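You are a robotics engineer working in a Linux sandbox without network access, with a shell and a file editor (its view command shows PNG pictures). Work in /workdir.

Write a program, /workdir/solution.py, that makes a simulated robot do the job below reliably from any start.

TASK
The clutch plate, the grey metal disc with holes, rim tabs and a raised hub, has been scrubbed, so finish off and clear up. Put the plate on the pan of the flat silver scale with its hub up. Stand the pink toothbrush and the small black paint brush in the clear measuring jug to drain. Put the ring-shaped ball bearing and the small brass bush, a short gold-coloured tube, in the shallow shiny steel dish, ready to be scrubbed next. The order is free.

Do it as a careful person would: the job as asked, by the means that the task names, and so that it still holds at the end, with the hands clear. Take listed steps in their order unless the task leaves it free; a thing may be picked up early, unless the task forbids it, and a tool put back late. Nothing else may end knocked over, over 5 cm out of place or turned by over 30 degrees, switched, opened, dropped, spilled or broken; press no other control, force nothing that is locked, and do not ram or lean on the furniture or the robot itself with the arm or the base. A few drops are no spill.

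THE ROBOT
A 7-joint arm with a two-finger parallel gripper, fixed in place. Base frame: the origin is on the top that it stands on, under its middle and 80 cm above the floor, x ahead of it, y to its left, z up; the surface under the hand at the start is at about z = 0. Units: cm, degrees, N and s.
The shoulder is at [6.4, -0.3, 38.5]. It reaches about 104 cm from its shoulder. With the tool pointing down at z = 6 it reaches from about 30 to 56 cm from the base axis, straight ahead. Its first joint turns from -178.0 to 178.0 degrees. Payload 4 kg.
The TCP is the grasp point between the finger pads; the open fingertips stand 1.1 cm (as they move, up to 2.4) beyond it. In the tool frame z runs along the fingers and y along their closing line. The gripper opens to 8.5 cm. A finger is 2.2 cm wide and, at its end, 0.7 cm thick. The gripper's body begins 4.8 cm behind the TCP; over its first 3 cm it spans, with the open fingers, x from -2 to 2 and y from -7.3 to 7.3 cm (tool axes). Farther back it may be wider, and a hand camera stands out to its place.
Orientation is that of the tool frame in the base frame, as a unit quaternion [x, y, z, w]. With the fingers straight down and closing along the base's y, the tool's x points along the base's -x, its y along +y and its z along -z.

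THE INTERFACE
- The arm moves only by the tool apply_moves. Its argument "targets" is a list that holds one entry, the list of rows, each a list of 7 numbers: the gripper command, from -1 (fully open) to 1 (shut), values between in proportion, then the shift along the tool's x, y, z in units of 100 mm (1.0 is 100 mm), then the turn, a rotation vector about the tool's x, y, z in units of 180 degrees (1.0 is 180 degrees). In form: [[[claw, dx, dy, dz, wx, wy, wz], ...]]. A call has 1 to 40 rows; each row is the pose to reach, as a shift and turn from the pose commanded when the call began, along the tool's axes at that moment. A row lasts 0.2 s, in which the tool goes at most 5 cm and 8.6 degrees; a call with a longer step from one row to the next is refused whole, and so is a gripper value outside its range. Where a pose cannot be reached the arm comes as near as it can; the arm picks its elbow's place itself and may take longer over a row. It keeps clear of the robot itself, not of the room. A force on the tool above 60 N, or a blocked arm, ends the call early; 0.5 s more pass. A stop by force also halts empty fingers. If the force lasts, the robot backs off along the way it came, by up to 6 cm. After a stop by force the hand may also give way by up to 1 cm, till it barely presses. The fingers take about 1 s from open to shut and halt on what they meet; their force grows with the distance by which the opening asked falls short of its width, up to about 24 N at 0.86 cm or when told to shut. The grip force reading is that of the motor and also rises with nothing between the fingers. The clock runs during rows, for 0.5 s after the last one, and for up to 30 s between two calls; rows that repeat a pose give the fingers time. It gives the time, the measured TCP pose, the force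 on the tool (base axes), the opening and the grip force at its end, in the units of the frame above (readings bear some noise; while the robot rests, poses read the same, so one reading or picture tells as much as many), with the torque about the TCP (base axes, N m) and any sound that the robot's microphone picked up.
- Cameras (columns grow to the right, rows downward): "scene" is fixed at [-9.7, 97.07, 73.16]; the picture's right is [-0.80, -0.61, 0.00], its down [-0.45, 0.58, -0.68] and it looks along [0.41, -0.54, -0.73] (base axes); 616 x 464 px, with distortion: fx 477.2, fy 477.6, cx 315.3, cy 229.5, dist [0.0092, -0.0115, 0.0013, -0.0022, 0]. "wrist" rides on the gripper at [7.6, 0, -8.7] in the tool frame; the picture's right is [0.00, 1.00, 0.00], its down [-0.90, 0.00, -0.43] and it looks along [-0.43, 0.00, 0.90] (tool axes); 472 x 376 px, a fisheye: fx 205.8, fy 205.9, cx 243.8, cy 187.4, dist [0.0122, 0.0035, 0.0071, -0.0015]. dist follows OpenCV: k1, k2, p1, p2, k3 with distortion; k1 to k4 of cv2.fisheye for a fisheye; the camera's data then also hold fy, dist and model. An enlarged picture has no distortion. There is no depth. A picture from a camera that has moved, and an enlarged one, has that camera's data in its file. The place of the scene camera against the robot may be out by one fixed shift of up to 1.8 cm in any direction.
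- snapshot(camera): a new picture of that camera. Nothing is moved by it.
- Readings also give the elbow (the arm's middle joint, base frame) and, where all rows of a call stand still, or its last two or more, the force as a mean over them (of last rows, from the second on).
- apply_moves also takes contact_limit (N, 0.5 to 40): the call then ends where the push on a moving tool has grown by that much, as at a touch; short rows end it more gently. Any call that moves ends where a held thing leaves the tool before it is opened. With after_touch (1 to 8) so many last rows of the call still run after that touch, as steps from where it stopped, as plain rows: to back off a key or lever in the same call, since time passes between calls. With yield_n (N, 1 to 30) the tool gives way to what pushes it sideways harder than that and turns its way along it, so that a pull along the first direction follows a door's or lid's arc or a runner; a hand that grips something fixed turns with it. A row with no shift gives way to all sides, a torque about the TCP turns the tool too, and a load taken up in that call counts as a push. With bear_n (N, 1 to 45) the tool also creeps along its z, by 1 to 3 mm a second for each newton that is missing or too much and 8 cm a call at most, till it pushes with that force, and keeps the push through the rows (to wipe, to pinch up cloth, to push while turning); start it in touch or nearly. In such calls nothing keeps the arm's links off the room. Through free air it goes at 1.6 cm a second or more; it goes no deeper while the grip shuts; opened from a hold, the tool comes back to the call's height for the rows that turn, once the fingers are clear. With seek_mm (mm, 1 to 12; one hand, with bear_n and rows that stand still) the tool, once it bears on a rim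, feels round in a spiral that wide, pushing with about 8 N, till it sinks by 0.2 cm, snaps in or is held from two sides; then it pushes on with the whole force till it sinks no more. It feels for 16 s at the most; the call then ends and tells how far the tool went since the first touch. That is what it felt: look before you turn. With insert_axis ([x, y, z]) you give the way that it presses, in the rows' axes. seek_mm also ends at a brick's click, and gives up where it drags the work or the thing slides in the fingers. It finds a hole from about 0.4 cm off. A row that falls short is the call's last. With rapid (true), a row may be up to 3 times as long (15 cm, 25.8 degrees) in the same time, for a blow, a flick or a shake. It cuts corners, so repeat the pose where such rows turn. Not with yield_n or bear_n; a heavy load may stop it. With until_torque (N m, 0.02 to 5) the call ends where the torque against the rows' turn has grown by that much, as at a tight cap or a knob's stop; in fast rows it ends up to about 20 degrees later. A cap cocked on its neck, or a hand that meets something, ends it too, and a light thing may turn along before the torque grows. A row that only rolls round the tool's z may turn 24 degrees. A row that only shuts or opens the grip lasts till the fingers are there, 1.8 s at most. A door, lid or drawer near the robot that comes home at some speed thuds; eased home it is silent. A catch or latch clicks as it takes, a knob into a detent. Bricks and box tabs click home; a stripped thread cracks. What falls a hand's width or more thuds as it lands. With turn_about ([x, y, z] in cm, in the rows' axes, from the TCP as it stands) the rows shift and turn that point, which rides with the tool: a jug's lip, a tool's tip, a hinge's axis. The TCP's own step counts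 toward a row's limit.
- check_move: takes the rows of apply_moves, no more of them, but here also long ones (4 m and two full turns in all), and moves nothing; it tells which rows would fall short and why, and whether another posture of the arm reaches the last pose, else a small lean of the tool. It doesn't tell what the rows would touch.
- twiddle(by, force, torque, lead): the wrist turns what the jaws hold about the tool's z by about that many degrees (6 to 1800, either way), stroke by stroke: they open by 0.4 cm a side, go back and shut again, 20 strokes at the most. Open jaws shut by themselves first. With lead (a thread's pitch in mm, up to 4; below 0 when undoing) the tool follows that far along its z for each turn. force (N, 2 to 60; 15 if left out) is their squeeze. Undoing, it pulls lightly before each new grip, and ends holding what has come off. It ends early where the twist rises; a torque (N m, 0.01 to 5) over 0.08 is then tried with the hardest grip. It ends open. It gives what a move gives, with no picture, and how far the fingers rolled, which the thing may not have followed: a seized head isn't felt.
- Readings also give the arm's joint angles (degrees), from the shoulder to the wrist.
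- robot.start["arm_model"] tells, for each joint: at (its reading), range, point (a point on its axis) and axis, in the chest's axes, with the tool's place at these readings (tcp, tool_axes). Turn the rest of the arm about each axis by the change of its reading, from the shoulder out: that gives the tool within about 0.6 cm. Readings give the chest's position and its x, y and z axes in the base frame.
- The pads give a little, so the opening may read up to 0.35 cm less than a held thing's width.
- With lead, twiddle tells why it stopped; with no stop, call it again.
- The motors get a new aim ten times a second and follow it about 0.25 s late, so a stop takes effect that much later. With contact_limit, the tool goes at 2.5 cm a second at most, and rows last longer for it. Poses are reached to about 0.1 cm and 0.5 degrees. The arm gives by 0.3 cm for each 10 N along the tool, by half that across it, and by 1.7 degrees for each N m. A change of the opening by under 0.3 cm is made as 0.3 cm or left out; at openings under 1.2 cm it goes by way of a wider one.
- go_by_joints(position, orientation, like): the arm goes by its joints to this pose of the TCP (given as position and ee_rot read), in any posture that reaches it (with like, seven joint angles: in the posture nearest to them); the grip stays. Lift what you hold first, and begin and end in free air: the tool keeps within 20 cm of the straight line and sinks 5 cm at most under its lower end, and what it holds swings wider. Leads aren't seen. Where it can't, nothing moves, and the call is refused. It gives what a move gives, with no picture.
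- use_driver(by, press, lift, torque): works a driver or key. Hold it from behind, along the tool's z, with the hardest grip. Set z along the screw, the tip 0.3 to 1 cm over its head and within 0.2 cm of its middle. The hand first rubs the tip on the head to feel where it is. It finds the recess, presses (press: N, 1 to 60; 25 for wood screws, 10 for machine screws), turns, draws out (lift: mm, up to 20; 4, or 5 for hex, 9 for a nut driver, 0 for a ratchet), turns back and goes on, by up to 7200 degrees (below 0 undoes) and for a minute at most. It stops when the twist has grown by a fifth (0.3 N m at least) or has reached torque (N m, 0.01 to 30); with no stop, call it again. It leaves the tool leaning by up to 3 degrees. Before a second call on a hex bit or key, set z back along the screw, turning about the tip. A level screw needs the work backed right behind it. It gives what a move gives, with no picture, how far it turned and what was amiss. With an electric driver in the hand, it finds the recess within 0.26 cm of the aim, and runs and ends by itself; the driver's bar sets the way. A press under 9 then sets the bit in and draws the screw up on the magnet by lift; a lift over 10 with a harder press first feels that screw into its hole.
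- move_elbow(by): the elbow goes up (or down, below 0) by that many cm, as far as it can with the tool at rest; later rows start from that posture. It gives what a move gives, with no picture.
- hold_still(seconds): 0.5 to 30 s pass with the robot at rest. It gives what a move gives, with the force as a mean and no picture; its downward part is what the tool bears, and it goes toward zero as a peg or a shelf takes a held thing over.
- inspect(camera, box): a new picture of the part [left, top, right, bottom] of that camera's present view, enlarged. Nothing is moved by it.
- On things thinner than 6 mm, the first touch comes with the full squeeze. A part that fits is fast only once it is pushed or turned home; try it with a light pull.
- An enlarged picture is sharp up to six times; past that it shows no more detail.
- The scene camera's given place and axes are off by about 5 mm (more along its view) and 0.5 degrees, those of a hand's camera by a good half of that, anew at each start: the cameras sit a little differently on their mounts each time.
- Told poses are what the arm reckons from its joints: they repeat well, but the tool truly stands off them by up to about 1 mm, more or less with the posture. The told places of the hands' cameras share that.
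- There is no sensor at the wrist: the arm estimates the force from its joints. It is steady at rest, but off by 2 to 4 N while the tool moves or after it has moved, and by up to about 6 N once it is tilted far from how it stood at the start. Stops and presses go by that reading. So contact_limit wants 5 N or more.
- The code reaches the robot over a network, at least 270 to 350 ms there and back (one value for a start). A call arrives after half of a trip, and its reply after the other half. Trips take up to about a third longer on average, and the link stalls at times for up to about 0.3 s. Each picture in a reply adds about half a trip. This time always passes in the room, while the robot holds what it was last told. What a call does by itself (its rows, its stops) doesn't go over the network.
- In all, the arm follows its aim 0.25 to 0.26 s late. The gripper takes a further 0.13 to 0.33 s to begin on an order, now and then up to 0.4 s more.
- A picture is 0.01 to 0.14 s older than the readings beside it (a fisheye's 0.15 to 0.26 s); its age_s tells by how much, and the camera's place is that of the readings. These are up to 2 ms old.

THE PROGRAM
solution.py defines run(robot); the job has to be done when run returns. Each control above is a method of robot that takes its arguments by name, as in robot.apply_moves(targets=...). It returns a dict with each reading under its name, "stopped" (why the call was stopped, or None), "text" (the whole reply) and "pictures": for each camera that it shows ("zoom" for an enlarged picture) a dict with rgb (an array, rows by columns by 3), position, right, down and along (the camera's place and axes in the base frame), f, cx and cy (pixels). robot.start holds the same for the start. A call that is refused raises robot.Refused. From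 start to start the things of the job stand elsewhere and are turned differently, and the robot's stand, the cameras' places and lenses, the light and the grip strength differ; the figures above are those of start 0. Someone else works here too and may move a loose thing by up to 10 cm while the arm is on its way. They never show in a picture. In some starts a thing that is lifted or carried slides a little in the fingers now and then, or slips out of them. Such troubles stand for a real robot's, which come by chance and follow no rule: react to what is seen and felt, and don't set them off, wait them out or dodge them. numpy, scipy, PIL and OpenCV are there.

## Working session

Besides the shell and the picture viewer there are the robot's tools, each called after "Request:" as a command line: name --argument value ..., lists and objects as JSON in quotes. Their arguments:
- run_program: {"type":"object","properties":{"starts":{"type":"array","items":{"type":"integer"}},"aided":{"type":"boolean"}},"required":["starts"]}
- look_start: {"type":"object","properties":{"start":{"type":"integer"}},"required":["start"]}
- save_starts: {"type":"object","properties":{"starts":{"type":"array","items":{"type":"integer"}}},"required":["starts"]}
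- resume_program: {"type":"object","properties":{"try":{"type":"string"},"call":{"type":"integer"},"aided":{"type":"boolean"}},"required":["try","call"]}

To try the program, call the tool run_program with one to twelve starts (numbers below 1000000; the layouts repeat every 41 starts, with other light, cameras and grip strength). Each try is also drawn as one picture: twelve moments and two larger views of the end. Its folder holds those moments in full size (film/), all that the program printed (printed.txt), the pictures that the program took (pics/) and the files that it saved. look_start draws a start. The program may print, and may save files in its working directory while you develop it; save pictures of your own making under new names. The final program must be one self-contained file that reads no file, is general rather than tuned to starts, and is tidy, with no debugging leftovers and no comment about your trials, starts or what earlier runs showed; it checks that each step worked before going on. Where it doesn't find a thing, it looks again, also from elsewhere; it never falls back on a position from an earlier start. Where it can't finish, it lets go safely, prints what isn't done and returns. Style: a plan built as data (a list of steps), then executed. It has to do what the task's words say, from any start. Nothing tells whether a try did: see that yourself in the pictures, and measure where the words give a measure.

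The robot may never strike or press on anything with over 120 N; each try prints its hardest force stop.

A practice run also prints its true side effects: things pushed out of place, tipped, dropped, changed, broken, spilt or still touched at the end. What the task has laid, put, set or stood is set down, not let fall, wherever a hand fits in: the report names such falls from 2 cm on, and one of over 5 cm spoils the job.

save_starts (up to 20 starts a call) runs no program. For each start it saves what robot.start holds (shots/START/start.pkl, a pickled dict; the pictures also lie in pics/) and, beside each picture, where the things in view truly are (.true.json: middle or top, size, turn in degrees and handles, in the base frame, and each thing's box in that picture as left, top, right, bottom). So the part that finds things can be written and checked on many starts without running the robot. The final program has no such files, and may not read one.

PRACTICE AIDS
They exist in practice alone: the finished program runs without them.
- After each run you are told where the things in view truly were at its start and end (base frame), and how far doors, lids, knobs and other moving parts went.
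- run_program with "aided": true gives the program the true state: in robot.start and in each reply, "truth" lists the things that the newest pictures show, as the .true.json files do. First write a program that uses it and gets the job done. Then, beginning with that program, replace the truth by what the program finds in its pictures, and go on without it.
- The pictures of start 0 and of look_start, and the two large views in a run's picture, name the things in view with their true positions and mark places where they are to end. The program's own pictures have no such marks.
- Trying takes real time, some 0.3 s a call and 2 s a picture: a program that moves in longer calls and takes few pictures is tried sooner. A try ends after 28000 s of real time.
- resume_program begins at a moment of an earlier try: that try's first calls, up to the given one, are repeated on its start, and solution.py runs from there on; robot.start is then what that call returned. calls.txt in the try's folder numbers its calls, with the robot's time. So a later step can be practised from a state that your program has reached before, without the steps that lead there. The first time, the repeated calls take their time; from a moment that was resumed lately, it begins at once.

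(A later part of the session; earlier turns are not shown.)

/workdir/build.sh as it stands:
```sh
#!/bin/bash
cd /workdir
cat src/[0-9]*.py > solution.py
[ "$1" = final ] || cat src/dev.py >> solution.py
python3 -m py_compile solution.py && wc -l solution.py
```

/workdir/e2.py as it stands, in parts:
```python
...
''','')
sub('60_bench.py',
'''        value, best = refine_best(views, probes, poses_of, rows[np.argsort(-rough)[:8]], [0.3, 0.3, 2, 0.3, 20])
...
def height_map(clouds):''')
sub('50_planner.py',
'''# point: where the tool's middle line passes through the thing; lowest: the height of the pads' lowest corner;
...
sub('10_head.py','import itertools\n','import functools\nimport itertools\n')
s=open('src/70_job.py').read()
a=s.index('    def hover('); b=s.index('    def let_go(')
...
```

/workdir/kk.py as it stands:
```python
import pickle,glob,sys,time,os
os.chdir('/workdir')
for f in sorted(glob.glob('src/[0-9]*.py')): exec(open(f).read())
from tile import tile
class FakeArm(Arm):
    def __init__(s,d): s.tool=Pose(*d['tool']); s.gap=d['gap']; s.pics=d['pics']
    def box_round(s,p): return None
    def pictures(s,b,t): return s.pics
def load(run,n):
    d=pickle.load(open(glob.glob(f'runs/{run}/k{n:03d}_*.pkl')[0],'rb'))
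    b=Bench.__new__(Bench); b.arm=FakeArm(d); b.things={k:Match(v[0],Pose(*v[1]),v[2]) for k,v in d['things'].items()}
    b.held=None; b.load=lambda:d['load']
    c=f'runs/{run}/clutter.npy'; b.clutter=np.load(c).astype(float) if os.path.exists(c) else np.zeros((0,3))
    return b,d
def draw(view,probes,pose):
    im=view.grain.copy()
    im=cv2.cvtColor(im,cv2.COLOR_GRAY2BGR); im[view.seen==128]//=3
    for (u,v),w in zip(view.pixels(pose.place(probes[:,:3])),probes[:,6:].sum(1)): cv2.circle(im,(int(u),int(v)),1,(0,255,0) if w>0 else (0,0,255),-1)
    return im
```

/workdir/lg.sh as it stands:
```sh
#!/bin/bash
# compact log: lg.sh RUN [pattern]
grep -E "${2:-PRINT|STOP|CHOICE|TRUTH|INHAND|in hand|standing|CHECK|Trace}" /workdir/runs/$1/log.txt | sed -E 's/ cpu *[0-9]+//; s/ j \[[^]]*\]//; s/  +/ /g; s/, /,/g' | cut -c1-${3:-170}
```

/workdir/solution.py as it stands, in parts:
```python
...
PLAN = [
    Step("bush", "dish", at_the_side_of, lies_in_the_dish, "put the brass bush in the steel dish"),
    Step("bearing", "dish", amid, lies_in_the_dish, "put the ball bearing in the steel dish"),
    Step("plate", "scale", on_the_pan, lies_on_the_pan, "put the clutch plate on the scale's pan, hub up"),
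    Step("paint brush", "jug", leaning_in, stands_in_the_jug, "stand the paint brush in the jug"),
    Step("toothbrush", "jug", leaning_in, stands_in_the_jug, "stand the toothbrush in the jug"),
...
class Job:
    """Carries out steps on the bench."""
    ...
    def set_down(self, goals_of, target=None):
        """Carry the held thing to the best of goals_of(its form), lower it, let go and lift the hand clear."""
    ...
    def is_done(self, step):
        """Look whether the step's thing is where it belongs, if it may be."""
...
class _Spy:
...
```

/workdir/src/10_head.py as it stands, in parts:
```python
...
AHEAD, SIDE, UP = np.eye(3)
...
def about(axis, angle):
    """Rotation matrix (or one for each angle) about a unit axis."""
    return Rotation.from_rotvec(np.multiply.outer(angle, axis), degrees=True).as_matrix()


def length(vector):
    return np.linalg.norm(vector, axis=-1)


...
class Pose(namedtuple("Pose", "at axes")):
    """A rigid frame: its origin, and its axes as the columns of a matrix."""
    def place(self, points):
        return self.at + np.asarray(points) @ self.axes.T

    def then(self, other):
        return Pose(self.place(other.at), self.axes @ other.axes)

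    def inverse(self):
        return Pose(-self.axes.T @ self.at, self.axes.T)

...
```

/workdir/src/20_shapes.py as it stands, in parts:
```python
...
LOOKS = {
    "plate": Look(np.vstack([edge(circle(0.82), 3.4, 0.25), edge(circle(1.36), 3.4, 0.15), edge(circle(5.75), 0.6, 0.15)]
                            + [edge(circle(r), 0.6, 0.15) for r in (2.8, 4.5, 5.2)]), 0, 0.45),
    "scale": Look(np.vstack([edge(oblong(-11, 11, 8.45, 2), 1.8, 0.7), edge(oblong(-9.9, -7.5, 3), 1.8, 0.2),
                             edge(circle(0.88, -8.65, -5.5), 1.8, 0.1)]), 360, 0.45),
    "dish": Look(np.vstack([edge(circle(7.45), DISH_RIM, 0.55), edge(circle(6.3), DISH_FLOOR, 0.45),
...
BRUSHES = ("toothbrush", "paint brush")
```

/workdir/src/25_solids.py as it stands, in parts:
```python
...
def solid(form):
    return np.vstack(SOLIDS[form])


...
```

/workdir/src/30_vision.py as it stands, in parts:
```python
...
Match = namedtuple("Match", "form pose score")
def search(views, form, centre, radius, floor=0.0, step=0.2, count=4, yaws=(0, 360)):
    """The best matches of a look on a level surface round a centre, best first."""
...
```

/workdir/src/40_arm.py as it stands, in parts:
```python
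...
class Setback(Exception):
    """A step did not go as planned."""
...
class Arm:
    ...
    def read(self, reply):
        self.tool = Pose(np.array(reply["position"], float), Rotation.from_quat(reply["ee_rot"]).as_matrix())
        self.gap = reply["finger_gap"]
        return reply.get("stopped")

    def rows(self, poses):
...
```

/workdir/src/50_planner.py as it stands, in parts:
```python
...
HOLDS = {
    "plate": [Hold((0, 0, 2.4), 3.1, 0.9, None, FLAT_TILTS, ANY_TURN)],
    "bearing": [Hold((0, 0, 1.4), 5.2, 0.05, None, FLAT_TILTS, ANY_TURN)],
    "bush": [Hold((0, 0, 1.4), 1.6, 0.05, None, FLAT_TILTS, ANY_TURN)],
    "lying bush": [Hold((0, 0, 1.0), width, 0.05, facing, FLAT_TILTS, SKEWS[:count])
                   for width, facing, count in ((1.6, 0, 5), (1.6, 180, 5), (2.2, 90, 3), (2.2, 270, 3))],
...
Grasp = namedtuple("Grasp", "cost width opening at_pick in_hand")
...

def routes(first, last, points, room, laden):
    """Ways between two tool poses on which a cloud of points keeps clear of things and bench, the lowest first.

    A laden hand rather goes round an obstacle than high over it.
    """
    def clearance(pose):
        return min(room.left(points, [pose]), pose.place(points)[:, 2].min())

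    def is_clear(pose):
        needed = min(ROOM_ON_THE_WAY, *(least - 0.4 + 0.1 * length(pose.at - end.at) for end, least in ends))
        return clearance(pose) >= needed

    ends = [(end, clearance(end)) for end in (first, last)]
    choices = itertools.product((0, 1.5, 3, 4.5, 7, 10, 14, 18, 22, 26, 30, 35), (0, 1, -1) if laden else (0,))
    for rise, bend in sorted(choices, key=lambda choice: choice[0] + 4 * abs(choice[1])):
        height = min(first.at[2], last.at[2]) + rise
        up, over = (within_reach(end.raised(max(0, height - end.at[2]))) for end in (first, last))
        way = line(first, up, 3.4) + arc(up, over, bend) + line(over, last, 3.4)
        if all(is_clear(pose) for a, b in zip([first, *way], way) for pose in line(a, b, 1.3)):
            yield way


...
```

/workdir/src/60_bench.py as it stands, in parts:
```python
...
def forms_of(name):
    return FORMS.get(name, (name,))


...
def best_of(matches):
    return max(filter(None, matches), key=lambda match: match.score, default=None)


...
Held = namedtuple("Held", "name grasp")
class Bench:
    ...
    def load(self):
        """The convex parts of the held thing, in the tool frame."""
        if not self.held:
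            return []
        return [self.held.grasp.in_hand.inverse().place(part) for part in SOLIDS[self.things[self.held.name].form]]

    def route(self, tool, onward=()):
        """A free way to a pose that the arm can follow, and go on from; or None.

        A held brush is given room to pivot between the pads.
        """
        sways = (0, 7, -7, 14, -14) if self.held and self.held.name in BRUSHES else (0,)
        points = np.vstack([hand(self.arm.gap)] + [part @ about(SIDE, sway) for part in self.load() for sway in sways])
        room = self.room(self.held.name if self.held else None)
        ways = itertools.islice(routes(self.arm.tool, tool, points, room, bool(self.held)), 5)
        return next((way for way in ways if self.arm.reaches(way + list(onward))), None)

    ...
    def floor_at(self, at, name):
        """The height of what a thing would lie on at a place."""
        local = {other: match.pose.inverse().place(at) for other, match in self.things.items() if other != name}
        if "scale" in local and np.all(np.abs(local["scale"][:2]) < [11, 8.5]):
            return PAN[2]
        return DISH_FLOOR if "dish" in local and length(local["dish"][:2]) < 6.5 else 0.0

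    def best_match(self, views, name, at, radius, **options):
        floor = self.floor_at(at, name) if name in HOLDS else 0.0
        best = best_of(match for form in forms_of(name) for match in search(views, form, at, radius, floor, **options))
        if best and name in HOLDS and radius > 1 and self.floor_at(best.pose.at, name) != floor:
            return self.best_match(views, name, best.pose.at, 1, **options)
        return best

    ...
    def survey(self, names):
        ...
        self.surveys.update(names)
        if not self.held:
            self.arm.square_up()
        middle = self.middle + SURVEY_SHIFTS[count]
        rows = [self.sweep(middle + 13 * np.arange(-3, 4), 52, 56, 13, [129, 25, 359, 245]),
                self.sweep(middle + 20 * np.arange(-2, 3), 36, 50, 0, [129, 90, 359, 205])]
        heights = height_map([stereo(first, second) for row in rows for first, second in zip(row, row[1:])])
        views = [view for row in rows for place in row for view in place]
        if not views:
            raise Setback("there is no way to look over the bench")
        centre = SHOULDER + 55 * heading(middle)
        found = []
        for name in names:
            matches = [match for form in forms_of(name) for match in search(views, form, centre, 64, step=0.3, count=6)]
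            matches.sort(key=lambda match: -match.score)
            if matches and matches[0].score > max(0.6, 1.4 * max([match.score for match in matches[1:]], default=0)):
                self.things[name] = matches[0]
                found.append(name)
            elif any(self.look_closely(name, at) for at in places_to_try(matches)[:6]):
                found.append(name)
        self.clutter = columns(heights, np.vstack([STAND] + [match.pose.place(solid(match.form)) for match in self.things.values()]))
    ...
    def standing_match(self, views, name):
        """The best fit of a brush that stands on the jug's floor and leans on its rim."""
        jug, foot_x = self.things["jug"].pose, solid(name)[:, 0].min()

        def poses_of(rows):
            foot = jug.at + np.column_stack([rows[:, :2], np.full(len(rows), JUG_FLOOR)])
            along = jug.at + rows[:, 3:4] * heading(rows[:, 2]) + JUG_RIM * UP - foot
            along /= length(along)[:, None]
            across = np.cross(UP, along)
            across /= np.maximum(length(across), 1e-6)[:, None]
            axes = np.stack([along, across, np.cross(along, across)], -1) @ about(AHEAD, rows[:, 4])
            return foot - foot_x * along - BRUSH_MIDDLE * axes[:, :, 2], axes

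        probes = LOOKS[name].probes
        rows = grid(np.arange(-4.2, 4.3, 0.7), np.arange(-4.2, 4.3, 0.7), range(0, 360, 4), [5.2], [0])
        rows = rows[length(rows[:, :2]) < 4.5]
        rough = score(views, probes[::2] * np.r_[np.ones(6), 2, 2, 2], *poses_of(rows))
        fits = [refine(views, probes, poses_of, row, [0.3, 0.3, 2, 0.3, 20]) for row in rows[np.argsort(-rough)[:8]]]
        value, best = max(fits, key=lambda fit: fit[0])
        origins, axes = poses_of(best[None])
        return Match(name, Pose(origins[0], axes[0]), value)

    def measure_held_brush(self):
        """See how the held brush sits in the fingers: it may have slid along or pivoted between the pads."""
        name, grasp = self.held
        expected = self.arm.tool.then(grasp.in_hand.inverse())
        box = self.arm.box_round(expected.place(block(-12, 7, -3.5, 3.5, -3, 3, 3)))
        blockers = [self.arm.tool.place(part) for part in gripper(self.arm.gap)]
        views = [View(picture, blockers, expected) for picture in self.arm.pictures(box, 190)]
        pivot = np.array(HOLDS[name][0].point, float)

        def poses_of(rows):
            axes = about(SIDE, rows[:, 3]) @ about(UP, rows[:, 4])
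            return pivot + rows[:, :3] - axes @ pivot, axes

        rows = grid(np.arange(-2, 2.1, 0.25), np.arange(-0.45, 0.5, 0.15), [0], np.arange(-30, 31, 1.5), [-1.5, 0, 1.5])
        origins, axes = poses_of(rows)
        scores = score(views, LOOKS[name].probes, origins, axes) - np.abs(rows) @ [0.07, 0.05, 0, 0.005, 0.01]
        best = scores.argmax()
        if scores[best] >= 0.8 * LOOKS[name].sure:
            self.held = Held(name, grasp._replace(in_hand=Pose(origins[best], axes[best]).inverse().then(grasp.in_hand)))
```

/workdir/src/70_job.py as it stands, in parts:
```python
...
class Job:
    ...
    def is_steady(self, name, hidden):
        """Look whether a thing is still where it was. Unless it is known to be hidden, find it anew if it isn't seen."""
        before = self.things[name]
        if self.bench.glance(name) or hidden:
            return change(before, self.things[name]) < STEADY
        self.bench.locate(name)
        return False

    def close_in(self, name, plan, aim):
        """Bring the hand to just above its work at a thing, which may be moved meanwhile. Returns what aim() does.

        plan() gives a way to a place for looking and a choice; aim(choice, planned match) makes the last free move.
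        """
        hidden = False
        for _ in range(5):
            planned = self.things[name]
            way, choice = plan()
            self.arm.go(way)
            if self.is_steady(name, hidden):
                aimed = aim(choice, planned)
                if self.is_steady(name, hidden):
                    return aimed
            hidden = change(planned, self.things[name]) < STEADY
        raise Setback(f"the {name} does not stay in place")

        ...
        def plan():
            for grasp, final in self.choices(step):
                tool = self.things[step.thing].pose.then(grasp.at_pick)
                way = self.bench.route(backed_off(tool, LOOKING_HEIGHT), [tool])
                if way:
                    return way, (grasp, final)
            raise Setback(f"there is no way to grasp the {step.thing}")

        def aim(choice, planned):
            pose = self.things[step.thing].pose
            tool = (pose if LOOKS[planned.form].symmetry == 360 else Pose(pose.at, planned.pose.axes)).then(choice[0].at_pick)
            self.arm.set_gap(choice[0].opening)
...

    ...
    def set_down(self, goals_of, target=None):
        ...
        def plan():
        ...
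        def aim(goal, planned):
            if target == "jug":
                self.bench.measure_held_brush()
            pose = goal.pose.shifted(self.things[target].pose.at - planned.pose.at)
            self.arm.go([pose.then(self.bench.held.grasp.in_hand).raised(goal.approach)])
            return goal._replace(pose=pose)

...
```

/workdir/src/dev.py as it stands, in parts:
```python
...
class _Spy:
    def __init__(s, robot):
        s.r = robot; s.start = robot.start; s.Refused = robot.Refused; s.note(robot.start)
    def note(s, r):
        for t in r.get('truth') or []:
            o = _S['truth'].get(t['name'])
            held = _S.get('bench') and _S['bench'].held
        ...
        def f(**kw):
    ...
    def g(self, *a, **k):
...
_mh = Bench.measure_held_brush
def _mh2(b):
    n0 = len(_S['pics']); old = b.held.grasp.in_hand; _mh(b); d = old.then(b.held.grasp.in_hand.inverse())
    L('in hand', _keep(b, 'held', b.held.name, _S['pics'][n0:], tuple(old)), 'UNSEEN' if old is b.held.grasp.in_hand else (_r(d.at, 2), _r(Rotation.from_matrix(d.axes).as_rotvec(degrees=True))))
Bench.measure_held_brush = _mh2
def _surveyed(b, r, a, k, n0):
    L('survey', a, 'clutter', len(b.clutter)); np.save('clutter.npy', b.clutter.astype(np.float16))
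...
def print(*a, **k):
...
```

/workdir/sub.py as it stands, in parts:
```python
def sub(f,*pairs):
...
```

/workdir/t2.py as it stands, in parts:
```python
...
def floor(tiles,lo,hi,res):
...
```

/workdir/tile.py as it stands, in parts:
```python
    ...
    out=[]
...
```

```bash
cd /workdir && cat sub.py && python3 - <<'E'
from sub import sub
sub('60_bench.py',
'''        """See how the held brush sits in the fingers: it may have slid along or pivoted between the pads."""''',
'''        """See how the held brush sits in the fingers, where it may slide or pivot. Returns the angle of the pivot."""''',
'''np.arange(-30, 31, 1.5), [-1.5, 0, 1.5])''','''np.arange(-75, 76, 1.5), [-1.5, 0, 1.5])''',
'''- np.abs(rows) @ [0.07, 0.05, 0, 0.005, 0.01]''','''- np.minimum(np.abs(rows), 25) @ [0.07, 0.05, 0, 0.005, 0.01]''',
'''        if scores[best] >= 0.8 * LOOKS[name].sure:
            self.held = Held(name, grasp._replace(in_hand=Pose(origins[best], axes[best]).inverse().then(grasp.in_hand)))
''','''        if scores[best] < 0.7 * LOOKS[name].sure:
            raise Setback(f"the {name} is not seen in the fingers")
        self.held = Held(name, grasp._replace(in_hand=Pose(origins[best], axes[best]).inverse().then(grasp.in_hand)))
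        return abs(rows[best, 3])
''')
E
cat > e8.py <<'E'
import sys,re
exec(open('kk.py').read())
import multiprocessing as mp
_score=score
def one(f):
    global score
    run=f.split('/')[1]; n=int(f.split('/')[2][1:4])
    b,d=load(run,n); name=d['name']; old=Pose(*d['extra'])
    b.held=Held(name,Grasp(0,0,0,old,old))
    top=[]
    def sc(*a):
        s=_score(*a); top.append(s.max()); return s
    score=sc
    t=time.process_time()
    try: b.measure_held_brush()
    except Setback: return f'{run} {n} {name} UNSEEN {top[0]:.2f}',9,top[0],name
    t=time.process_time()-t
    dd=old.then(b.held.grasp.in_hand.inverse())
    pose=b.arm.tool.then(b.held.grasp.in_hand.inverse())
    tr=d['truth']['toothbrush' if name=='toothbrush' else 'oil brush']
    off=pose.inverse().place(tr['centre'])-[0,0,solid(name)[:,2].max()/2]
    return f"{run} {n} {name} {top[0]:.2f} {t:.1f}s piv {Rotation.from_matrix(dd.axes).as_rotvec(degrees=True).round(0)} err {off.round(2)}",length(off),top[0],name
fs=sorted(f for f in glob.glob('runs/0*/k*_held_*.pkl') if int(f[5:8])>=18)
with mp.Pool(6) as p: res=p.map(one,fs)
for r in sorted(res,key=lambda r:-r[1])[:10]: print(r[0])
print(len(res))
for n in BRUSHES: print(n,np.sort([r[2] for r in res if r[3]==n])[:8].round(2))
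print([r[0] for r in res if '026_start106' in r[0]])
E
python3 e8.py
```

```text
def sub(f,*pairs):
    f='/workdir/src/'+f; s=open(f).read()
    for a,b in zip(pairs[::2],pairs[1::2]):
        assert a in s,(f,a); s=s.replace(a,b)
    open(f,'w').write(s)
020_start63 48 paint brush 0.62 1.4s piv [  0. -12.  -0.] err [-0.3   0.13  0.69]
026_start103 52 paint brush 0.52 1.1s piv [ 0. -6. -0.] err [-0.05 -0.01  0.74]
020_start60 29 paint brush 0.56 1.6s piv [-0. -5.  0.] err [-0.31 -0.27  0.6 ]
020_start63 57 toothbrush 0.88 1.9s piv [ 0. -3. -0.] err [-0.49 -0.02  0.54]
021_start73 44 toothbrush 0.90 1.8s piv [0. 0. 0.] err [0.61 0.34 0.02]
026_start77 36 paint brush 0.60 1.4s piv [0. 0. 2.] err [-0.34  0.37 -0.47]
020_start60 36 toothbrush 0.92 2.1s piv [0. 0. 0.] err [-0.62 -0.24 -0.12]
021_start73 35 paint brush 0.46 1.4s piv [-0.  3.  0.] err [ 0.36  0.4  -0.35]
022_start77 40 paint brush 0.61 1.6s piv [-0. -6.  1.] err [-0.4   0.4   0.28]
019_start64 34 paint brush 0.63 1.5s piv [ 0. -4. -1.] err [-0.01  0.23  0.56]
105
toothbrush [0.68 0.85 0.86 0.86 0.86 0.87 0.87 0.87]
paint brush [0.44 0.46 0.46 0.5  0.52 0.52 0.53 0.53]
['026_start106 36 paint brush 0.74 1.3s piv [0. 0. 0.] err [0.04 0.03 0.03]', '026_start106 38 paint brush 0.57 1.4s piv [0. 0. 0.] err [-0.04  0.02 -0.02]', '026_start106 45 toothbrush 0.96 1.8s piv [ 0. -1. -0.] err [ 0.02 -0.03  0.09]', '026_start106 48 toothbrush 0.68 1.7s piv [  0. -53.  -0.] err [-0.03 -0.16 -0.25]']
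```

```bash
cd /workdir && python3 - <<'E'
from sub import sub
sub('50_planner.py',
'''def routes(first, last, points, room, laden):
    """Ways between two tool poses on which a cloud of points keeps clear of things and bench, the lowest first.

    A laden hand rather goes round an obstacle than high over it.
    """''',
'''def routes(first, last, points, room, laden, best_rise):
    """Ways between two tool poses on which a cloud of points keeps clear of things and bench, the best first.

    Each way crosses over at some rise above its lower end. A laden hand may also go round an obstacle.
    """''',
'''key=lambda choice: choice[0] + 4 * abs(choice[1]))''','''key=lambda choice: abs(choice[0] - best_rise) + 4 * abs(choice[1]))''')
sub('60_bench.py',
'''        A held brush is given room to pivot between the pads.
        """
        sways = (0, 7, -7, 14, -14) if self.held and self.held.name in BRUSHES else (0,)
''','''        Loads are carried low. But a brush may pivot between the pads, so it gets more room and is lifted first.
        """
        brush = self.held and self.held.name in BRUSHES
        sways, rise = ((0, 7, -7, 14, -14), abs(tool.at[2] - self.arm.tool.at[2])) if brush else ((0,), 0)
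''',
'''routes(self.arm.tool, tool, points, room, bool(self.held)), 5)''','''routes(self.arm.tool, tool, points, room, bool(self.held), rise), 5)''',
'''        """The best fit of a brush that stands on the jug's floor and leans on its rim."""''',
'''        """The best fit of a brush that leans on the jug's rim, or None if its foot is not on the jug's floor."""''',
'''        return Match(name, Pose(origins[0], axes[0]), value)

    def measure''','''        return Match(name, Pose(origins[0], axes[0]), value) if length(best[:2]) < 5.1 else None

    def measure''')
sub('70_job.py',
'''        plan() gives a way to a place for looking and a choice; aim(choice, planned match) makes the last free move.
''','''        plan() gives a way to a place for looking and a choice; aim(choice, planned match) makes the last free move,
        or gives None to have the plan made anew.
''',
'''                if self.is_steady(name, hidden):
                    return aimed''','''                if aimed and self.is_steady(name, hidden):
                    return aimed''',
'''            if target == "jug":
                self.bench.measure_held_brush()
''','''            if name in BRUSHES and self.bench.measure_held_brush() > 8:
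                return None
''')
sub('dev.py',
'''_mh(b); d =''','''r = _mh(b); d =''',
'''as_rotvec(degrees=True))))
Bench''','''as_rotvec(degrees=True))))
    return r
Bench''')
E
cat plan_test.py
```

```text
from kk import *
from lay import truth
import ev
def world(s):
    T=truth(s); th={}
    for n in ev.TN:
        p,y=ev.true(T,n); th[n]=Match(n,level(p,y),1)
    return th
C=np.load('my/clutter_scale.npy')
class SimArm(Arm):
    def __init__(s): s.tool=Pose(np.array([50.,0,30]),pointing(0,0)); s.gap=8.5; s.tops=[]
    def reaches(s,p): return True
    def go(s,p,stride=0): s.tool=p[-1]; s.top=max(q.at[2] for q in p); s.tops.append(s.top)
    def lower(s,p): s.tool=p; s.low=p; return 0
    def set_gap(s,g): s.gap=g if g else s.width
def sim(s,move=None):
    j=Job.__new__(Job); b=j.bench=Bench.__new__(Bench); j.arm=b.arm=SimArm(); j.blocked=[]; j.things=b.things=world(s); b.held=None
    b.clutter=b.things['scale'].pose.place(C); b.glance=lambda n:True; j.arm.follow=j.arm.go; b.measure_held_brush=lambda:None
    j.arm.tool=j.arm.under_camera if False else Pose(SHOULDER*[1,1,0]+45*heading(bearing_of(b.things['plate'].pose.at-SHOULDER))+30*UP,pointing(bearing_of(b.things['plate'].pose.at-SHOULDER),0))
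    j.known_places=[m.pose.at for n,m in j.things.items() if n in HOLDS]
    if move: move(j)
    ch=j.choices
    def choices(step):
        for g,f in ch(step): j.arm.width=g.width; j.g=g; yield g,f
    j.choices=choices; out=f'{s:2d}'; t0=time.time()
    for step in PLAN[:int(os.environ.get('N',5))]:
        out+=' | '+step.thing[:2]
        try:
            for k in range(3):
                final=j.pick(step); g=j.g; tl=np.degrees(np.arcsin(g.in_hand.axes[2,0])); sp=to_polar(j.arm.low)[5]; j.arm.tops=[]
                if final: j.set_down(lambda form: step.goals(j.things[step.target].pose, form), step.target)
                else: j.set_down(j.spare_goals)
                P=j.things[step.thing].pose; r=j.sift(step.thing,[Goal(0,P,1)])[1]; rm=min(r.left(solid(step.thing),[P.raised(h) for h in range(0,14,2)]),r.left(hand(g.width+1.3),[j.arm.low]))
                out+=f" {'' if final else 'S'}t{tl:.0f} {sp:.0f}>{to_polar(j.arm.low)[5]:.0f} c{g.cost:.1f} r{rm:.1f} h{j.arm.tops[0]:.0f}"
                b.go_to_see(step.target if final else step.thing,P.at*[1,1,0]) if final and 0 else None
                if final: break
            else: out+=' LOOP'
            if step.thing=='paint brush':
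                J=j.things['jug'].pose.at; d=heading(P.yaw); ax=about(UP,P.yaw)@about(SIDE,21-90)
                j.things[step.thing]=Match(step.thing,Pose(J+.1*d+.7*UP-ax@[-8.8,0,.65],ax),1)
            az=bearing_of(P.at-SHOULDER); j.arm.tool=within_reach(Pose(P.at*[1,1,0]+(37 if 'brush' in step.thing else 30)*UP,pointing(az,10)))
        except Setback as e: out+=f' FAIL({e})'; b.held=None; j.arm.gap=8.5; j.arm.tool=within_reach(j.arm.tool.raised(20))
    print(out,f'{time.time()-t0:.0f}s',flush=True)
if __name__=='__main__':
    for s in eval(sys.argv[1]): sim(s)
```

```bash
cd /workdir && python3 - <<'E'
s=open('plan_test.py').read()
s=s.replace("b.measure_held_brush=lambda:None","b.measure_held_brush=lambda:piv(b)")
s=s.replace("def sim(s","""def piv(b):
    a=float(os.environ.get('PIV',0)); name,g=b.held
    if not a or b.arm.tool.at[2]<25 or getattr(b,'pivoted',None)==name: return 0
    b.pivoted=name; p=np.array(HOLDS[name][0].point,float); ax=about(SIDE,a)
    b.held=Held(name,g._replace(in_hand=Pose(p-ax@p,ax).inverse().then(g.in_hand))); return abs(a)
def sim(s""")
open('plan_test.py','w').write(s)
E
nproc; (for k in 0 1 2; do PIV=-55 python3 plan_test.py "range($k,41,3)" > my/pt_piv$k.txt 2>&1 & done; for k in 0 1 2; do python3 plan_test.py "range($k,41,3)" > my/pt_$k.txt 2>&1 & done; wait); echo PIV; cat my/pt_piv?.txt | sed -E 's/^(..) .*\| pa/\1 pa/' | sort -n | cut -c1-150 | awk 'NR%3==0 || /FAIL|LOOP|Error/'; echo PLAIN; cat my/pt_?.txt | sed -E 's/^(..) .*\| pa/\1 pa/' | sort -n | cut -c1-150| awk 'NR%6==0 || /FAIL|LOOP|Error/'; cat my/pt_?.txt | wc -l
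```

```text
2
Still running in the background as job /tmp/bash_jobs.1000/6f775a8c0cd0 (pid 25289).
```

```bash
cd /workdir; wc -l my/pt_*.txt; cat my/pt_piv?.txt | sed -E 's/^(..) .*\| pa/\1 pa/' | sort -n | cut -c1-150 | head -20
```

```text
   13 my/pt_0.txt
   14 my/pt_1.txt
   13 my/pt_2.txt
   21 my/pt_a.txt
   20 my/pt_b.txt
   10 my/pt_piv0.txt
   10 my/pt_piv1.txt
   11 my/pt_piv2.txt
  112 total
 0 pa St10 33>121 c0.2 r2.5 h10 t30 -69>-10 c0.3 r1.8 h37 | to t30 -100>19 c0.6 r1.3 h37 115s
 1 pa t20 79>64 c0.5 r2.0 h37 | to t30 -99>-125 c0.6 r1.5 h37 107s
 2 pa St10 15>130 c0.2 r2.2 h7 t30 -54>-1 c0.2 r2.2 h37 | to t30 -107>-92 c0.6 r1.2 h37 108s
 3 pa St0 36>121 c0.1 r2.5 h7 t30 -60>-131 c0.2 r1.8 h37 | to t30 -90>-133 c0.5 r1.3 h37 102s
 4 pa St0 24>4 c0.0 r2.5 h8 t20 5>17 c0.2 r2.1 h37 | to t30 -99>-77 c0.6 r1.2 h37 138s
 5 pa t30 -39>-21 c0.1 r1.8 h37 | to t30 -100>-19 c0.6 r1.3 h37 83s
 6 pa St0 -131>-30 c0.9 r2.5 h8 t30 -30>-40 c0.2 r2.2 h37 | to t30 -104>-36 c0.6 r1.3 h37 120s
 7 pa t40 -13>-39 c0.2 r2.2 h37 | to t30 -102>-7 c0.6 r1.3 h37 108s
 8 pa St0 66>14 c0.2 r2.5 h7 t30 17>-19 c0.2 r1.8 h37 | to t30 -95>-18 c0.5 r1.3 h37 113s
 9 pa St-24 -130>-32 c2.4 r2.5 h7 t20 -35>-47 c0.2 r2.0 h37 | to t30 -99>-41 c0.6 r1.3 h37 122s
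10 pa St0 19>118 c0.1 r2.5 h7 t30 -66>-19 c0.3 r1.8 h37 | to t30 -95>-18 c0.5 r1.3 h37 107s
11 pa St26 43>9 c2.0 r2.5 h8 t20 10>3 c0.2 r2.1 h37 | to t30 -107>-90 c0.6 r1.2 h37 103s
12 pa t20 56>17 c0.3 r2.1 h37 | to t30 -99>-77 c0.6 r1.2 h37 112s
13 pa t20 70>6 c1.2 r2.1 h37 | to t30 -99>-87 c0.6 r1.2 h37 107s
14 pa St0 -15>-121 c0.0 r2.5 h7 t30 69>46 c0.3 r2.2 h37 | to t30 -104>-140 c0.6 r1.4 h37 125s
15 pa t30 -49>-30 c0.1 r2.3 h37 | to t30 -100>-27 c0.6 r1.3 h37 103s
16 pa St0 45>9 c0.1 r2.5 h7 t30 11>20 c0.5 r2.3 h37 | to t30 -89>-74 c0.5 r1.2 h37 136s
17 pa St10 -77>-13 c0.8 r2.5 h7 t20 -16>-28 c0.2 r1.8 h37 | to t30 -99>3 c0.6 r1.3 h37 125s
18 pa St0 33>118 c0.1 r2.5 h8 t30 -63>-19 c0.2 r1.8 h37 | to t30 -95>-18 c0.5 r1.3 h37 112s
19 pa St0 73>11 c0.3 r2.5 h7 t20 13>-7 c0.2 r2.3 h37 | to t30 -90>-7 c0.5 r1.3 h37 117s
```

```bash
cd /workdir && kill -- -$(cat /tmp/bash_jobs.1000/6f775a8c0cd0/pid) 2>/dev/null; grep -c -E "FAIL|LOOP|Error" my/pt_[012].txt my/pt_piv?.txt; ./build.sh; grep -n -E "^(30[0-9]|31[0-5]) " runs/026_start106/calls.txt
```

```text
my/pt_0.txt:0
my/pt_1.txt:0
my/pt_2.txt:0
my/pt_piv0.txt:0
my/pt_piv1.txt:0
my/pt_piv2.txt:0
1394 solution.py
300:300 510.5 s apply_moves
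301:301 513.8 s apply_moves
302:302 516.0 s apply_moves
303:303 518.0 s apply_moves
304:304 518.4 s inspect
305:305 518.9 s inspect
306:306 525.7 s check_move
307:307 529.7 s apply_moves
308:308 533.6 s apply_moves
309:309 533.9 s inspect
310:310 534.5 s inspect
311:311 535.4 s inspect
312:312 535.9 s inspect
313:313 540.9 s inspect
314:314 541.4 s inspect
315:315 544.0 s apply_moves
```

```bash
cd /workdir && python3 - <<'E'
import pickle,numpy as np
d=pickle.load(open('runs/026_start106/k048_held_toothbrush.pkl','rb'))
th={k:(v[0],(np.round(v[1][0],3).tolist(),np.round(v[1][1],6).tolist()),v[2]) for k,v in d['things'].items()}
old=[np.array(x).tolist() for x in d['extra']]
open('solution.py','a').write(f'''

def run(robot):
    spy = _Spy(robot)
    if 'scene' not in robot.start.get('pictures', {{}}) or 'wrist' not in robot.start.get('pictures', {{}}):
        spy.start = dict(robot.start, pictures=dict(robot.snapshot(camera='scene')['pictures'], **robot.snapshot(camera='wrist')['pictures']))
    job = Job(spy)
    for k, v in {th!r}.items(): job.things[k] = Match(v[0], Pose(np.array(v[1][0]), np.array(v[1][1])), v[2])
    old = Pose(*map(np.array, {old!r}))
    job.arm.claw = 1.0
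    job.bench.held = Held('toothbrush', Grasp(0.5, 1.5, 3.9, old, old))
    job.known_places = [np.array([53.7, -8.6, 0]), np.array([45.4, 18, 0])]
    step = PLAN[-1]
    job.set_down(lambda form: step.goals(job.things[step.target].pose, form), step.target)
    print(job.is_done(step))
''')
E
python3 -m py_compile solution.py
```

```text
(no output)
```

Request:
resume_program --try "026_start106" --call 308 --aided true

```text
start 106: the program ran to its end; ended at 595 s after 32 calls; force stops 0; side effects: none; picture: runs/027_start106/film.png
truly, at the start (base frame, cm): clutch plate middle [71.1, 3.8, 1.7], turned -49.0 degrees; parts scale pan top [81.2, 17.8, 1.8], turned -135.0 degrees; toothbrush middle [53.7, -8.6, 0.7], turned 80.0 degrees; measuring jug middle [32.2, -8.8, 7.3], turned -135.0 degrees; oil brush middle [69.3, -18.8, 0.7], turned 96.0 degrees; ball bearing middle [45.4, 18.0, 0.8], turned 56.0 degrees; bolt dish middle [65.5, 42.4, 2.1], turned 8.0 degrees; brass bush middle [42.2, 1.1, 1.1], turned 84.0 degrees
truly, at the end (base frame, cm): clutch plate middle [80.7, 17.9, 3.5], turned -35.0 degrees; parts scale pan top [81.2, 17.8, 1.8], turned -135.0 degrees; toothbrush middle [32.5, -7.5, 8.5], turned -168.0 degrees; measuring jug middle [32.2, -8.8, 7.3], turned -135.0 degrees; oil brush middle [31.1, -9.5, 8.7], turned 30.0 degrees; ball bearing middle [66.4, 42.8, 2.2], turned 56.0 degrees; bolt dish middle [65.5, 42.4, 2.1], turned 8.0 degrees; brass bush middle [62.5, 40.1, 2.5], turned 100.0 degrees
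truly, parts that move: parts scale tare button slides from 0 (shut) to 2 (open) mm: -0 at the start, -0 to -0 on the way, -0 at the end
True
```

```bash
cd /workdir; ./lg.sh 027_start106 "." 170 | tail -30; ./build.sh
```

```text
[ 1 534s] route to [-13.0,29.0,37.0,51.0,-16.0,-107.0] (3,'top',37)
[ 2 541s] move 5 [34.7,-6.5,37.4] gap 1.57 40N Fz -1.5 INHAND [2.81,-0.07,-5.6] tilt 136/85
[ 4 541s] match 1 r 1.5 jug 0.47 at [32.8,-8.0,0.0] yaw -139 | err [-0.43,-0.27] yaw -4 z 7.3 tilt 0
[ 6 541s] in hand 2 ([3.28,-0.0,-5.16],[0.0,-52.5,-0.0])
[ 7 541s] route to [-10.0,29.0,38.0,1.0,1.0,-50.0] (19,'top',39)
[ 8 554s] move 21 [34.5,-5.0,38.4] gap 1.57 41N Fz -1.0 INHAND [0.02,-0.03,-0.25] tilt 84/85
[ 9 554s] match 3 r 1.5 jug 0.56 at [33.3,-7.9,0.0] yaw -147 | err [0.02,-0.15] yaw -12 z 7.3 tilt 0
[ 10 554s] in hand 4 ([-0.97,-0.0,-0.18],[0.0,-1.5,-0.0])
[ 11 558s] move 3 [34.9,-4.6,39.4] gap 1.57 40N Fz -1.0 INHAND [0.92,-0.02,-0.03] tilt 83/85
[ 12 558s] match 5 r 1.5 jug 0.58 at [33.3,-7.9,0.0] yaw -147 | err [0.02,-0.2] yaw -12 z 7.3 tilt 0
[ 13 563s] move 20cl [35.0,-4.7,30.6] gap 1.57 40N Fz -0.4 INHAND [0.9,-0.11,-0.09] tilt 83/85
[ 14 568s] move 19cl [34.9,-4.6,22.2] gap 1.57 40N Fz -1.2 INHAND [0.95,-0.06,-0.08] tilt 83/85
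[ 15 571s] move 10cl [35.0,-4.7,20.3] gap 1.57 40N Fz -1.1 INHAND [1.0,-0.05,-0.12] tilt 83/85
[ 16 573s] move 4 [35.0,-4.7,20.3] gap 2.83 0N Fz -1.0 INHAND [-1.66,3.47,0.38] tilt 103/85
[ 17 575s] move 7 [34.9,-4.6,28.2] gap 2.83 0N Fz -2.4 
[ 18 578s] move 4 [34.9,-4.7,28.2] gap 8.51 0N Fz -2.3 
[ 19 578s] route to [-16.0,29.0,37.0,-0.0,-5.0,-0.0] (9,'top',37)
[ 20 581s] move 11 [33.9,-8.1,36.8] gap 8.51 0N Fz -0.3 
[ 24 581s] match 6 r 12 jug 0.64 at [33.4,-7.9,0.0] yaw -136 | err [0.15,-0.12] yaw -1 z 7.3 tilt 0
[ 25 581s] route to [-41.0,29.0,37.0,-0.0,-5.0,-0.0] (6,'top',37)
[ 26 590s] move 8 [27.8,-19.2,36.7] gap 8.51 0N Fz 0.4 
[ 28 590s] route to [10.0,29.0,37.0,-0.0,-5.0,-0.0] (10,'top',37)
[ 29 594s] move 12 [34.7,4.9,36.7] gap 8.51 0N Fz -1.0 
[ 30 594s] standing 7 toothbrush 0.93 at [31.8,-7.7,8.8] yaw -175 lean 25 | err [-0.68,-0.22] yaw -7 z 8.5 tilt 103
[ 30 594s] PRINT True
1394 solution.py
```

```bash
cd /workdir && python3 - <<'E'
from sub import sub
sub('60_bench.py',
'''        floor = self.floor_at(at, name) if name in HOLDS else 0.0
        best = best_of(match for form in forms_of(name) for match in search(views, form, at, radius, floor, **options))
''','''        if not views:
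            return None
        floor = self.floor_at(at, name) if name in HOLDS else 0.0
        best = best_of(match for form in forms_of(name) for match in search(views, form, at, radius, floor, **options))
''')
E
./build.sh; grep -n -E "hold_still|go_by" runs/025_start106/calls.txt; ls runs/025_start106/pics | wc -l; ls runs/025_start106/pics | sed -n '1,12p'; sed -n '165,260p' runs/025_start106/calls.txt | awk '{printf "%s:%s:%s ", $1,$2,substr($4,1,3)}'
```

```text
1396 solution.py
2:2 9.7 s go_by_joints
137:137 254.2 s hold_still
156:156 292.4 s hold_still
183:183 337.3 s hold_still
233:233 408.7 s hold_still
353:353 604.0 s hold_still
458
000_scene.json
000_scene.png
000_wrist.json
000_wrist.png
006_zoom.json
006_zoom.png
007_zoom.json
007_zoom.png
008_zoom.json
008_zoom.png
009_zoom.json
009_zoom.png
165:306.1:app 166:306.4:ins 167:307.0:che 168:309.3:app 169:309.7:ins 170:310.3:ins 171:314.6:che 172:317.7:app 173:318.0:ins 174:320.3:app 175:321.9:app 176:322.3:ins 177:324.8:app 178:327.8:app 179:330.2:app 180:332.2:app 181:333.5:che 182:335.5:app 183:337.3:hol 184:339.5:app 185:341.4:app 186:344.2:app 187:344.6:che 188:347.4:app 189:347.8:ins 190:348.4:ins 191:349.1:che 192:350.9:app 193:351.3:ins 194:352.0:che 195:353.8:app 196:354.2:ins 197:354.8:ins 198:359.6:che 199:364.0:app 200:364.3:ins 201:364.9:ins 202:365.4:ins 203:365.9:ins 204:366.4:ins 205:369.0:app 206:370.6:app 207:371.0:ins 208:371.5:ins 209:372.1:ins 210:372.6:ins 211:373.1:ins 212:374.3:che 213:378.7:app 214:379.1:ins 215:383.6:che 216:387.5:app 217:387.8:ins 218:388.4:ins 219:388.9:ins 220:389.4:ins 221:389.9:ins 222:392.2:app 223:393.9:app 224:394.3:ins 225:394.9:ins 226:395.5:ins 227:396.1:ins 228:396.6:ins 229:399.7:app 230:402.6:app 231:405.0:app 232:406.9:app 233:408.7:hol 234:410.1:app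 235:410.7:che 236:414.2:app 237:417.7:app 238:419.7:app 239:421.7:app 240:423.8:app 241:424.1:che 242:427.2:app 243:427.6:ins 244:432.3:che 245:435.2:app 246:435.5:ins 247:437.8:app 248:439.4:app 249:439.7:ins 250:442.4:app 251:445.4:app 252:447.9:app 253:449.9:app 254:451.0:che 255:454.9:app 256:455.2:ins 257:455.8:ins 258:456.3:ins 259:456.8:ins 260:458.8:app 
```

Request:
resume_program --try "025_start106" --call 186 --aided true

```text
start 106: the program crashed; ended at 344 s after 0 calls; force stops 0; side effects: none; picture: runs/028_start106/film.png
truly, at the start (base frame, cm): clutch plate middle [71.1, 3.8, 1.7], turned -49.0 degrees; parts scale pan top [81.2, 17.8, 1.8], turned -135.0 degrees; toothbrush middle [53.7, -8.6, 0.7], turned 80.0 degrees; measuring jug middle [32.2, -8.8, 7.3], turned -135.0 degrees; oil brush middle [69.3, -18.8, 0.7], turned 96.0 degrees; ball bearing middle [45.4, 18.0, 0.8], turned 56.0 degrees; bolt dish middle [65.5, 42.4, 2.1], turned 8.0 degrees; brass bush middle [42.2, 1.1, 1.1], turned 84.0 degrees
truly, at the end (base frame, cm): clutch plate middle [71.1, 3.8, 1.7], turned -49.0 degrees; parts scale pan top [81.2, 17.8, 1.8], turned -135.0 degrees; toothbrush middle [53.7, -8.6, 0.7], turned 80.0 degrees; measuring jug middle [32.2, -8.8, 7.3], turned -135.0 degrees; oil brush middle [69.3, -18.8, 0.7], turned 96.0 degrees; ball bearing middle [61.1, 37.1, 5.0], turned 52.0 degrees; bolt dish middle [65.5, 42.4, 2.1], turned 8.0 degrees; brass bush middle [68.6, 44.4, 2.5], turned -170.0 degrees; parts scale tare button middle [69.9, 21.3, 1.9], slid to -0.0 (shut 0.0, open 0.2); charging cable middle [82.9, 56.8, 1.9]; parts scale middle [79.9, 19.1, 0.9], turned -135.0 degrees; taped parcel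 middle [89.6, 51.0, 2.5], turned -135.0 degrees; large USB plug middle [81.2, 78.0, 0.4], turned 34.0 degrees
truly, parts that move: parts scale tare button slides from 0 (shut) to 2 (open) mm: -0 at the start, -0 to -0 on the way, -0 at the end
Traceback (most recent call last):
  File "solution.py", line 1395, in run
    try: _run(_Spy(robot))
         ~~~~^^^^^^^^^^^^^
  File "solution.py", line 1298, in run
    job = Job(robot)
  File "solution.py", line 1077, in __init__
    self.bench = Bench(robot)
                 ~~~~~^^^^^^^
  File "solution.py", line 1361, in g
    r = f(self, *a, **k); show(self, r, a, k, n0); return r
  File "solution.py", line 838, in __init__
    self.arm = Arm(robot)
               ~~~^^^^^^^
  File "solution.py", line 505, in __init__
    self.lens = robot.start["pictures"]["wrist"]
                ~~~~~~~~~~~~~~~~~~~~~~~^^^^^^^^^
KeyError: 'wrist'
```

```bash
cd /workdir && python3 - <<'E'
from sub import sub
sub('dev.py','''s.Refused = robot.Refused; s.note(robot.start)
''','''s.Refused = robot.Refused; s.note(robot.start)
        if not {'scene', 'wrist'} <= set(robot.start.get('pictures', {})):
            s.start = dict(robot.start, pictures=dict(robot.snapshot(camera='scene')['pictures'], **robot.snapshot(camera='wrist')['pictures']))
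''')
E
./build.sh
```

```text
1398 solution.py
```

Request:
resume_program --try "025_start106" --call 186 --aided true

```text
start 106: the program ran to its end; ended at 1174 s after 482 calls; force stops 0; side effects: none; picture: runs/029_start106/film.png
truly, at the start (base frame, cm): clutch plate middle [71.1, 3.8, 1.7], turned -49.0 degrees; parts scale pan top [81.2, 17.8, 1.8], turned -135.0 degrees; toothbrush middle [53.7, -8.6, 0.7], turned 80.0 degrees; measuring jug middle [32.2, -8.8, 7.3], turned -135.0 degrees; oil brush middle [69.3, -18.8, 0.7], turned 96.0 degrees; ball bearing middle [45.4, 18.0, 0.8], turned 56.0 degrees; bolt dish middle [65.5, 42.4, 2.1], turned 8.0 degrees; brass bush middle [42.2, 1.1, 1.1], turned 84.0 degrees
truly, at the end (base frame, cm): clutch plate middle [80.8, 17.8, 3.5], turned -35.0 degrees; parts scale pan top [81.2, 17.8, 1.8], turned -135.0 degrees; toothbrush middle [32.9, -7.1, 8.5], turned 121.0 degrees; measuring jug middle [32.2, -8.8, 7.3], turned -135.0 degrees; oil brush middle [30.7, -7.7, 8.7], turned 1.0 degrees; ball bearing middle [64.5, 41.6, 2.2], turned 83.0 degrees; bolt dish middle [65.5, 42.4, 2.1], turned 8.0 degrees; brass bush middle [68.4, 44.3, 2.5], turned -170.0 degrees
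truly, parts that move: parts scale tare button slides from 0 (shut) to 2 (open) mm: -0 at the start, -0 to -0 on the way, -0 at the end
Setback: the fingers met something above the bearing.
Setback: the fingers met something above the bearing.
Setback: the arm stopped short (None).
Setback: the arm stopped short (stopped in row 6: the held thing left the tool; the commanded pose is now the measured one).
Done: put the brass bush in the steel dish
Done: put the ball bearing in the steel dish
Done: put the clutch plate on the scale's pan, hub up
Done: stand the paint brush in the jug
Done: stand the toothbrush in the jug
```

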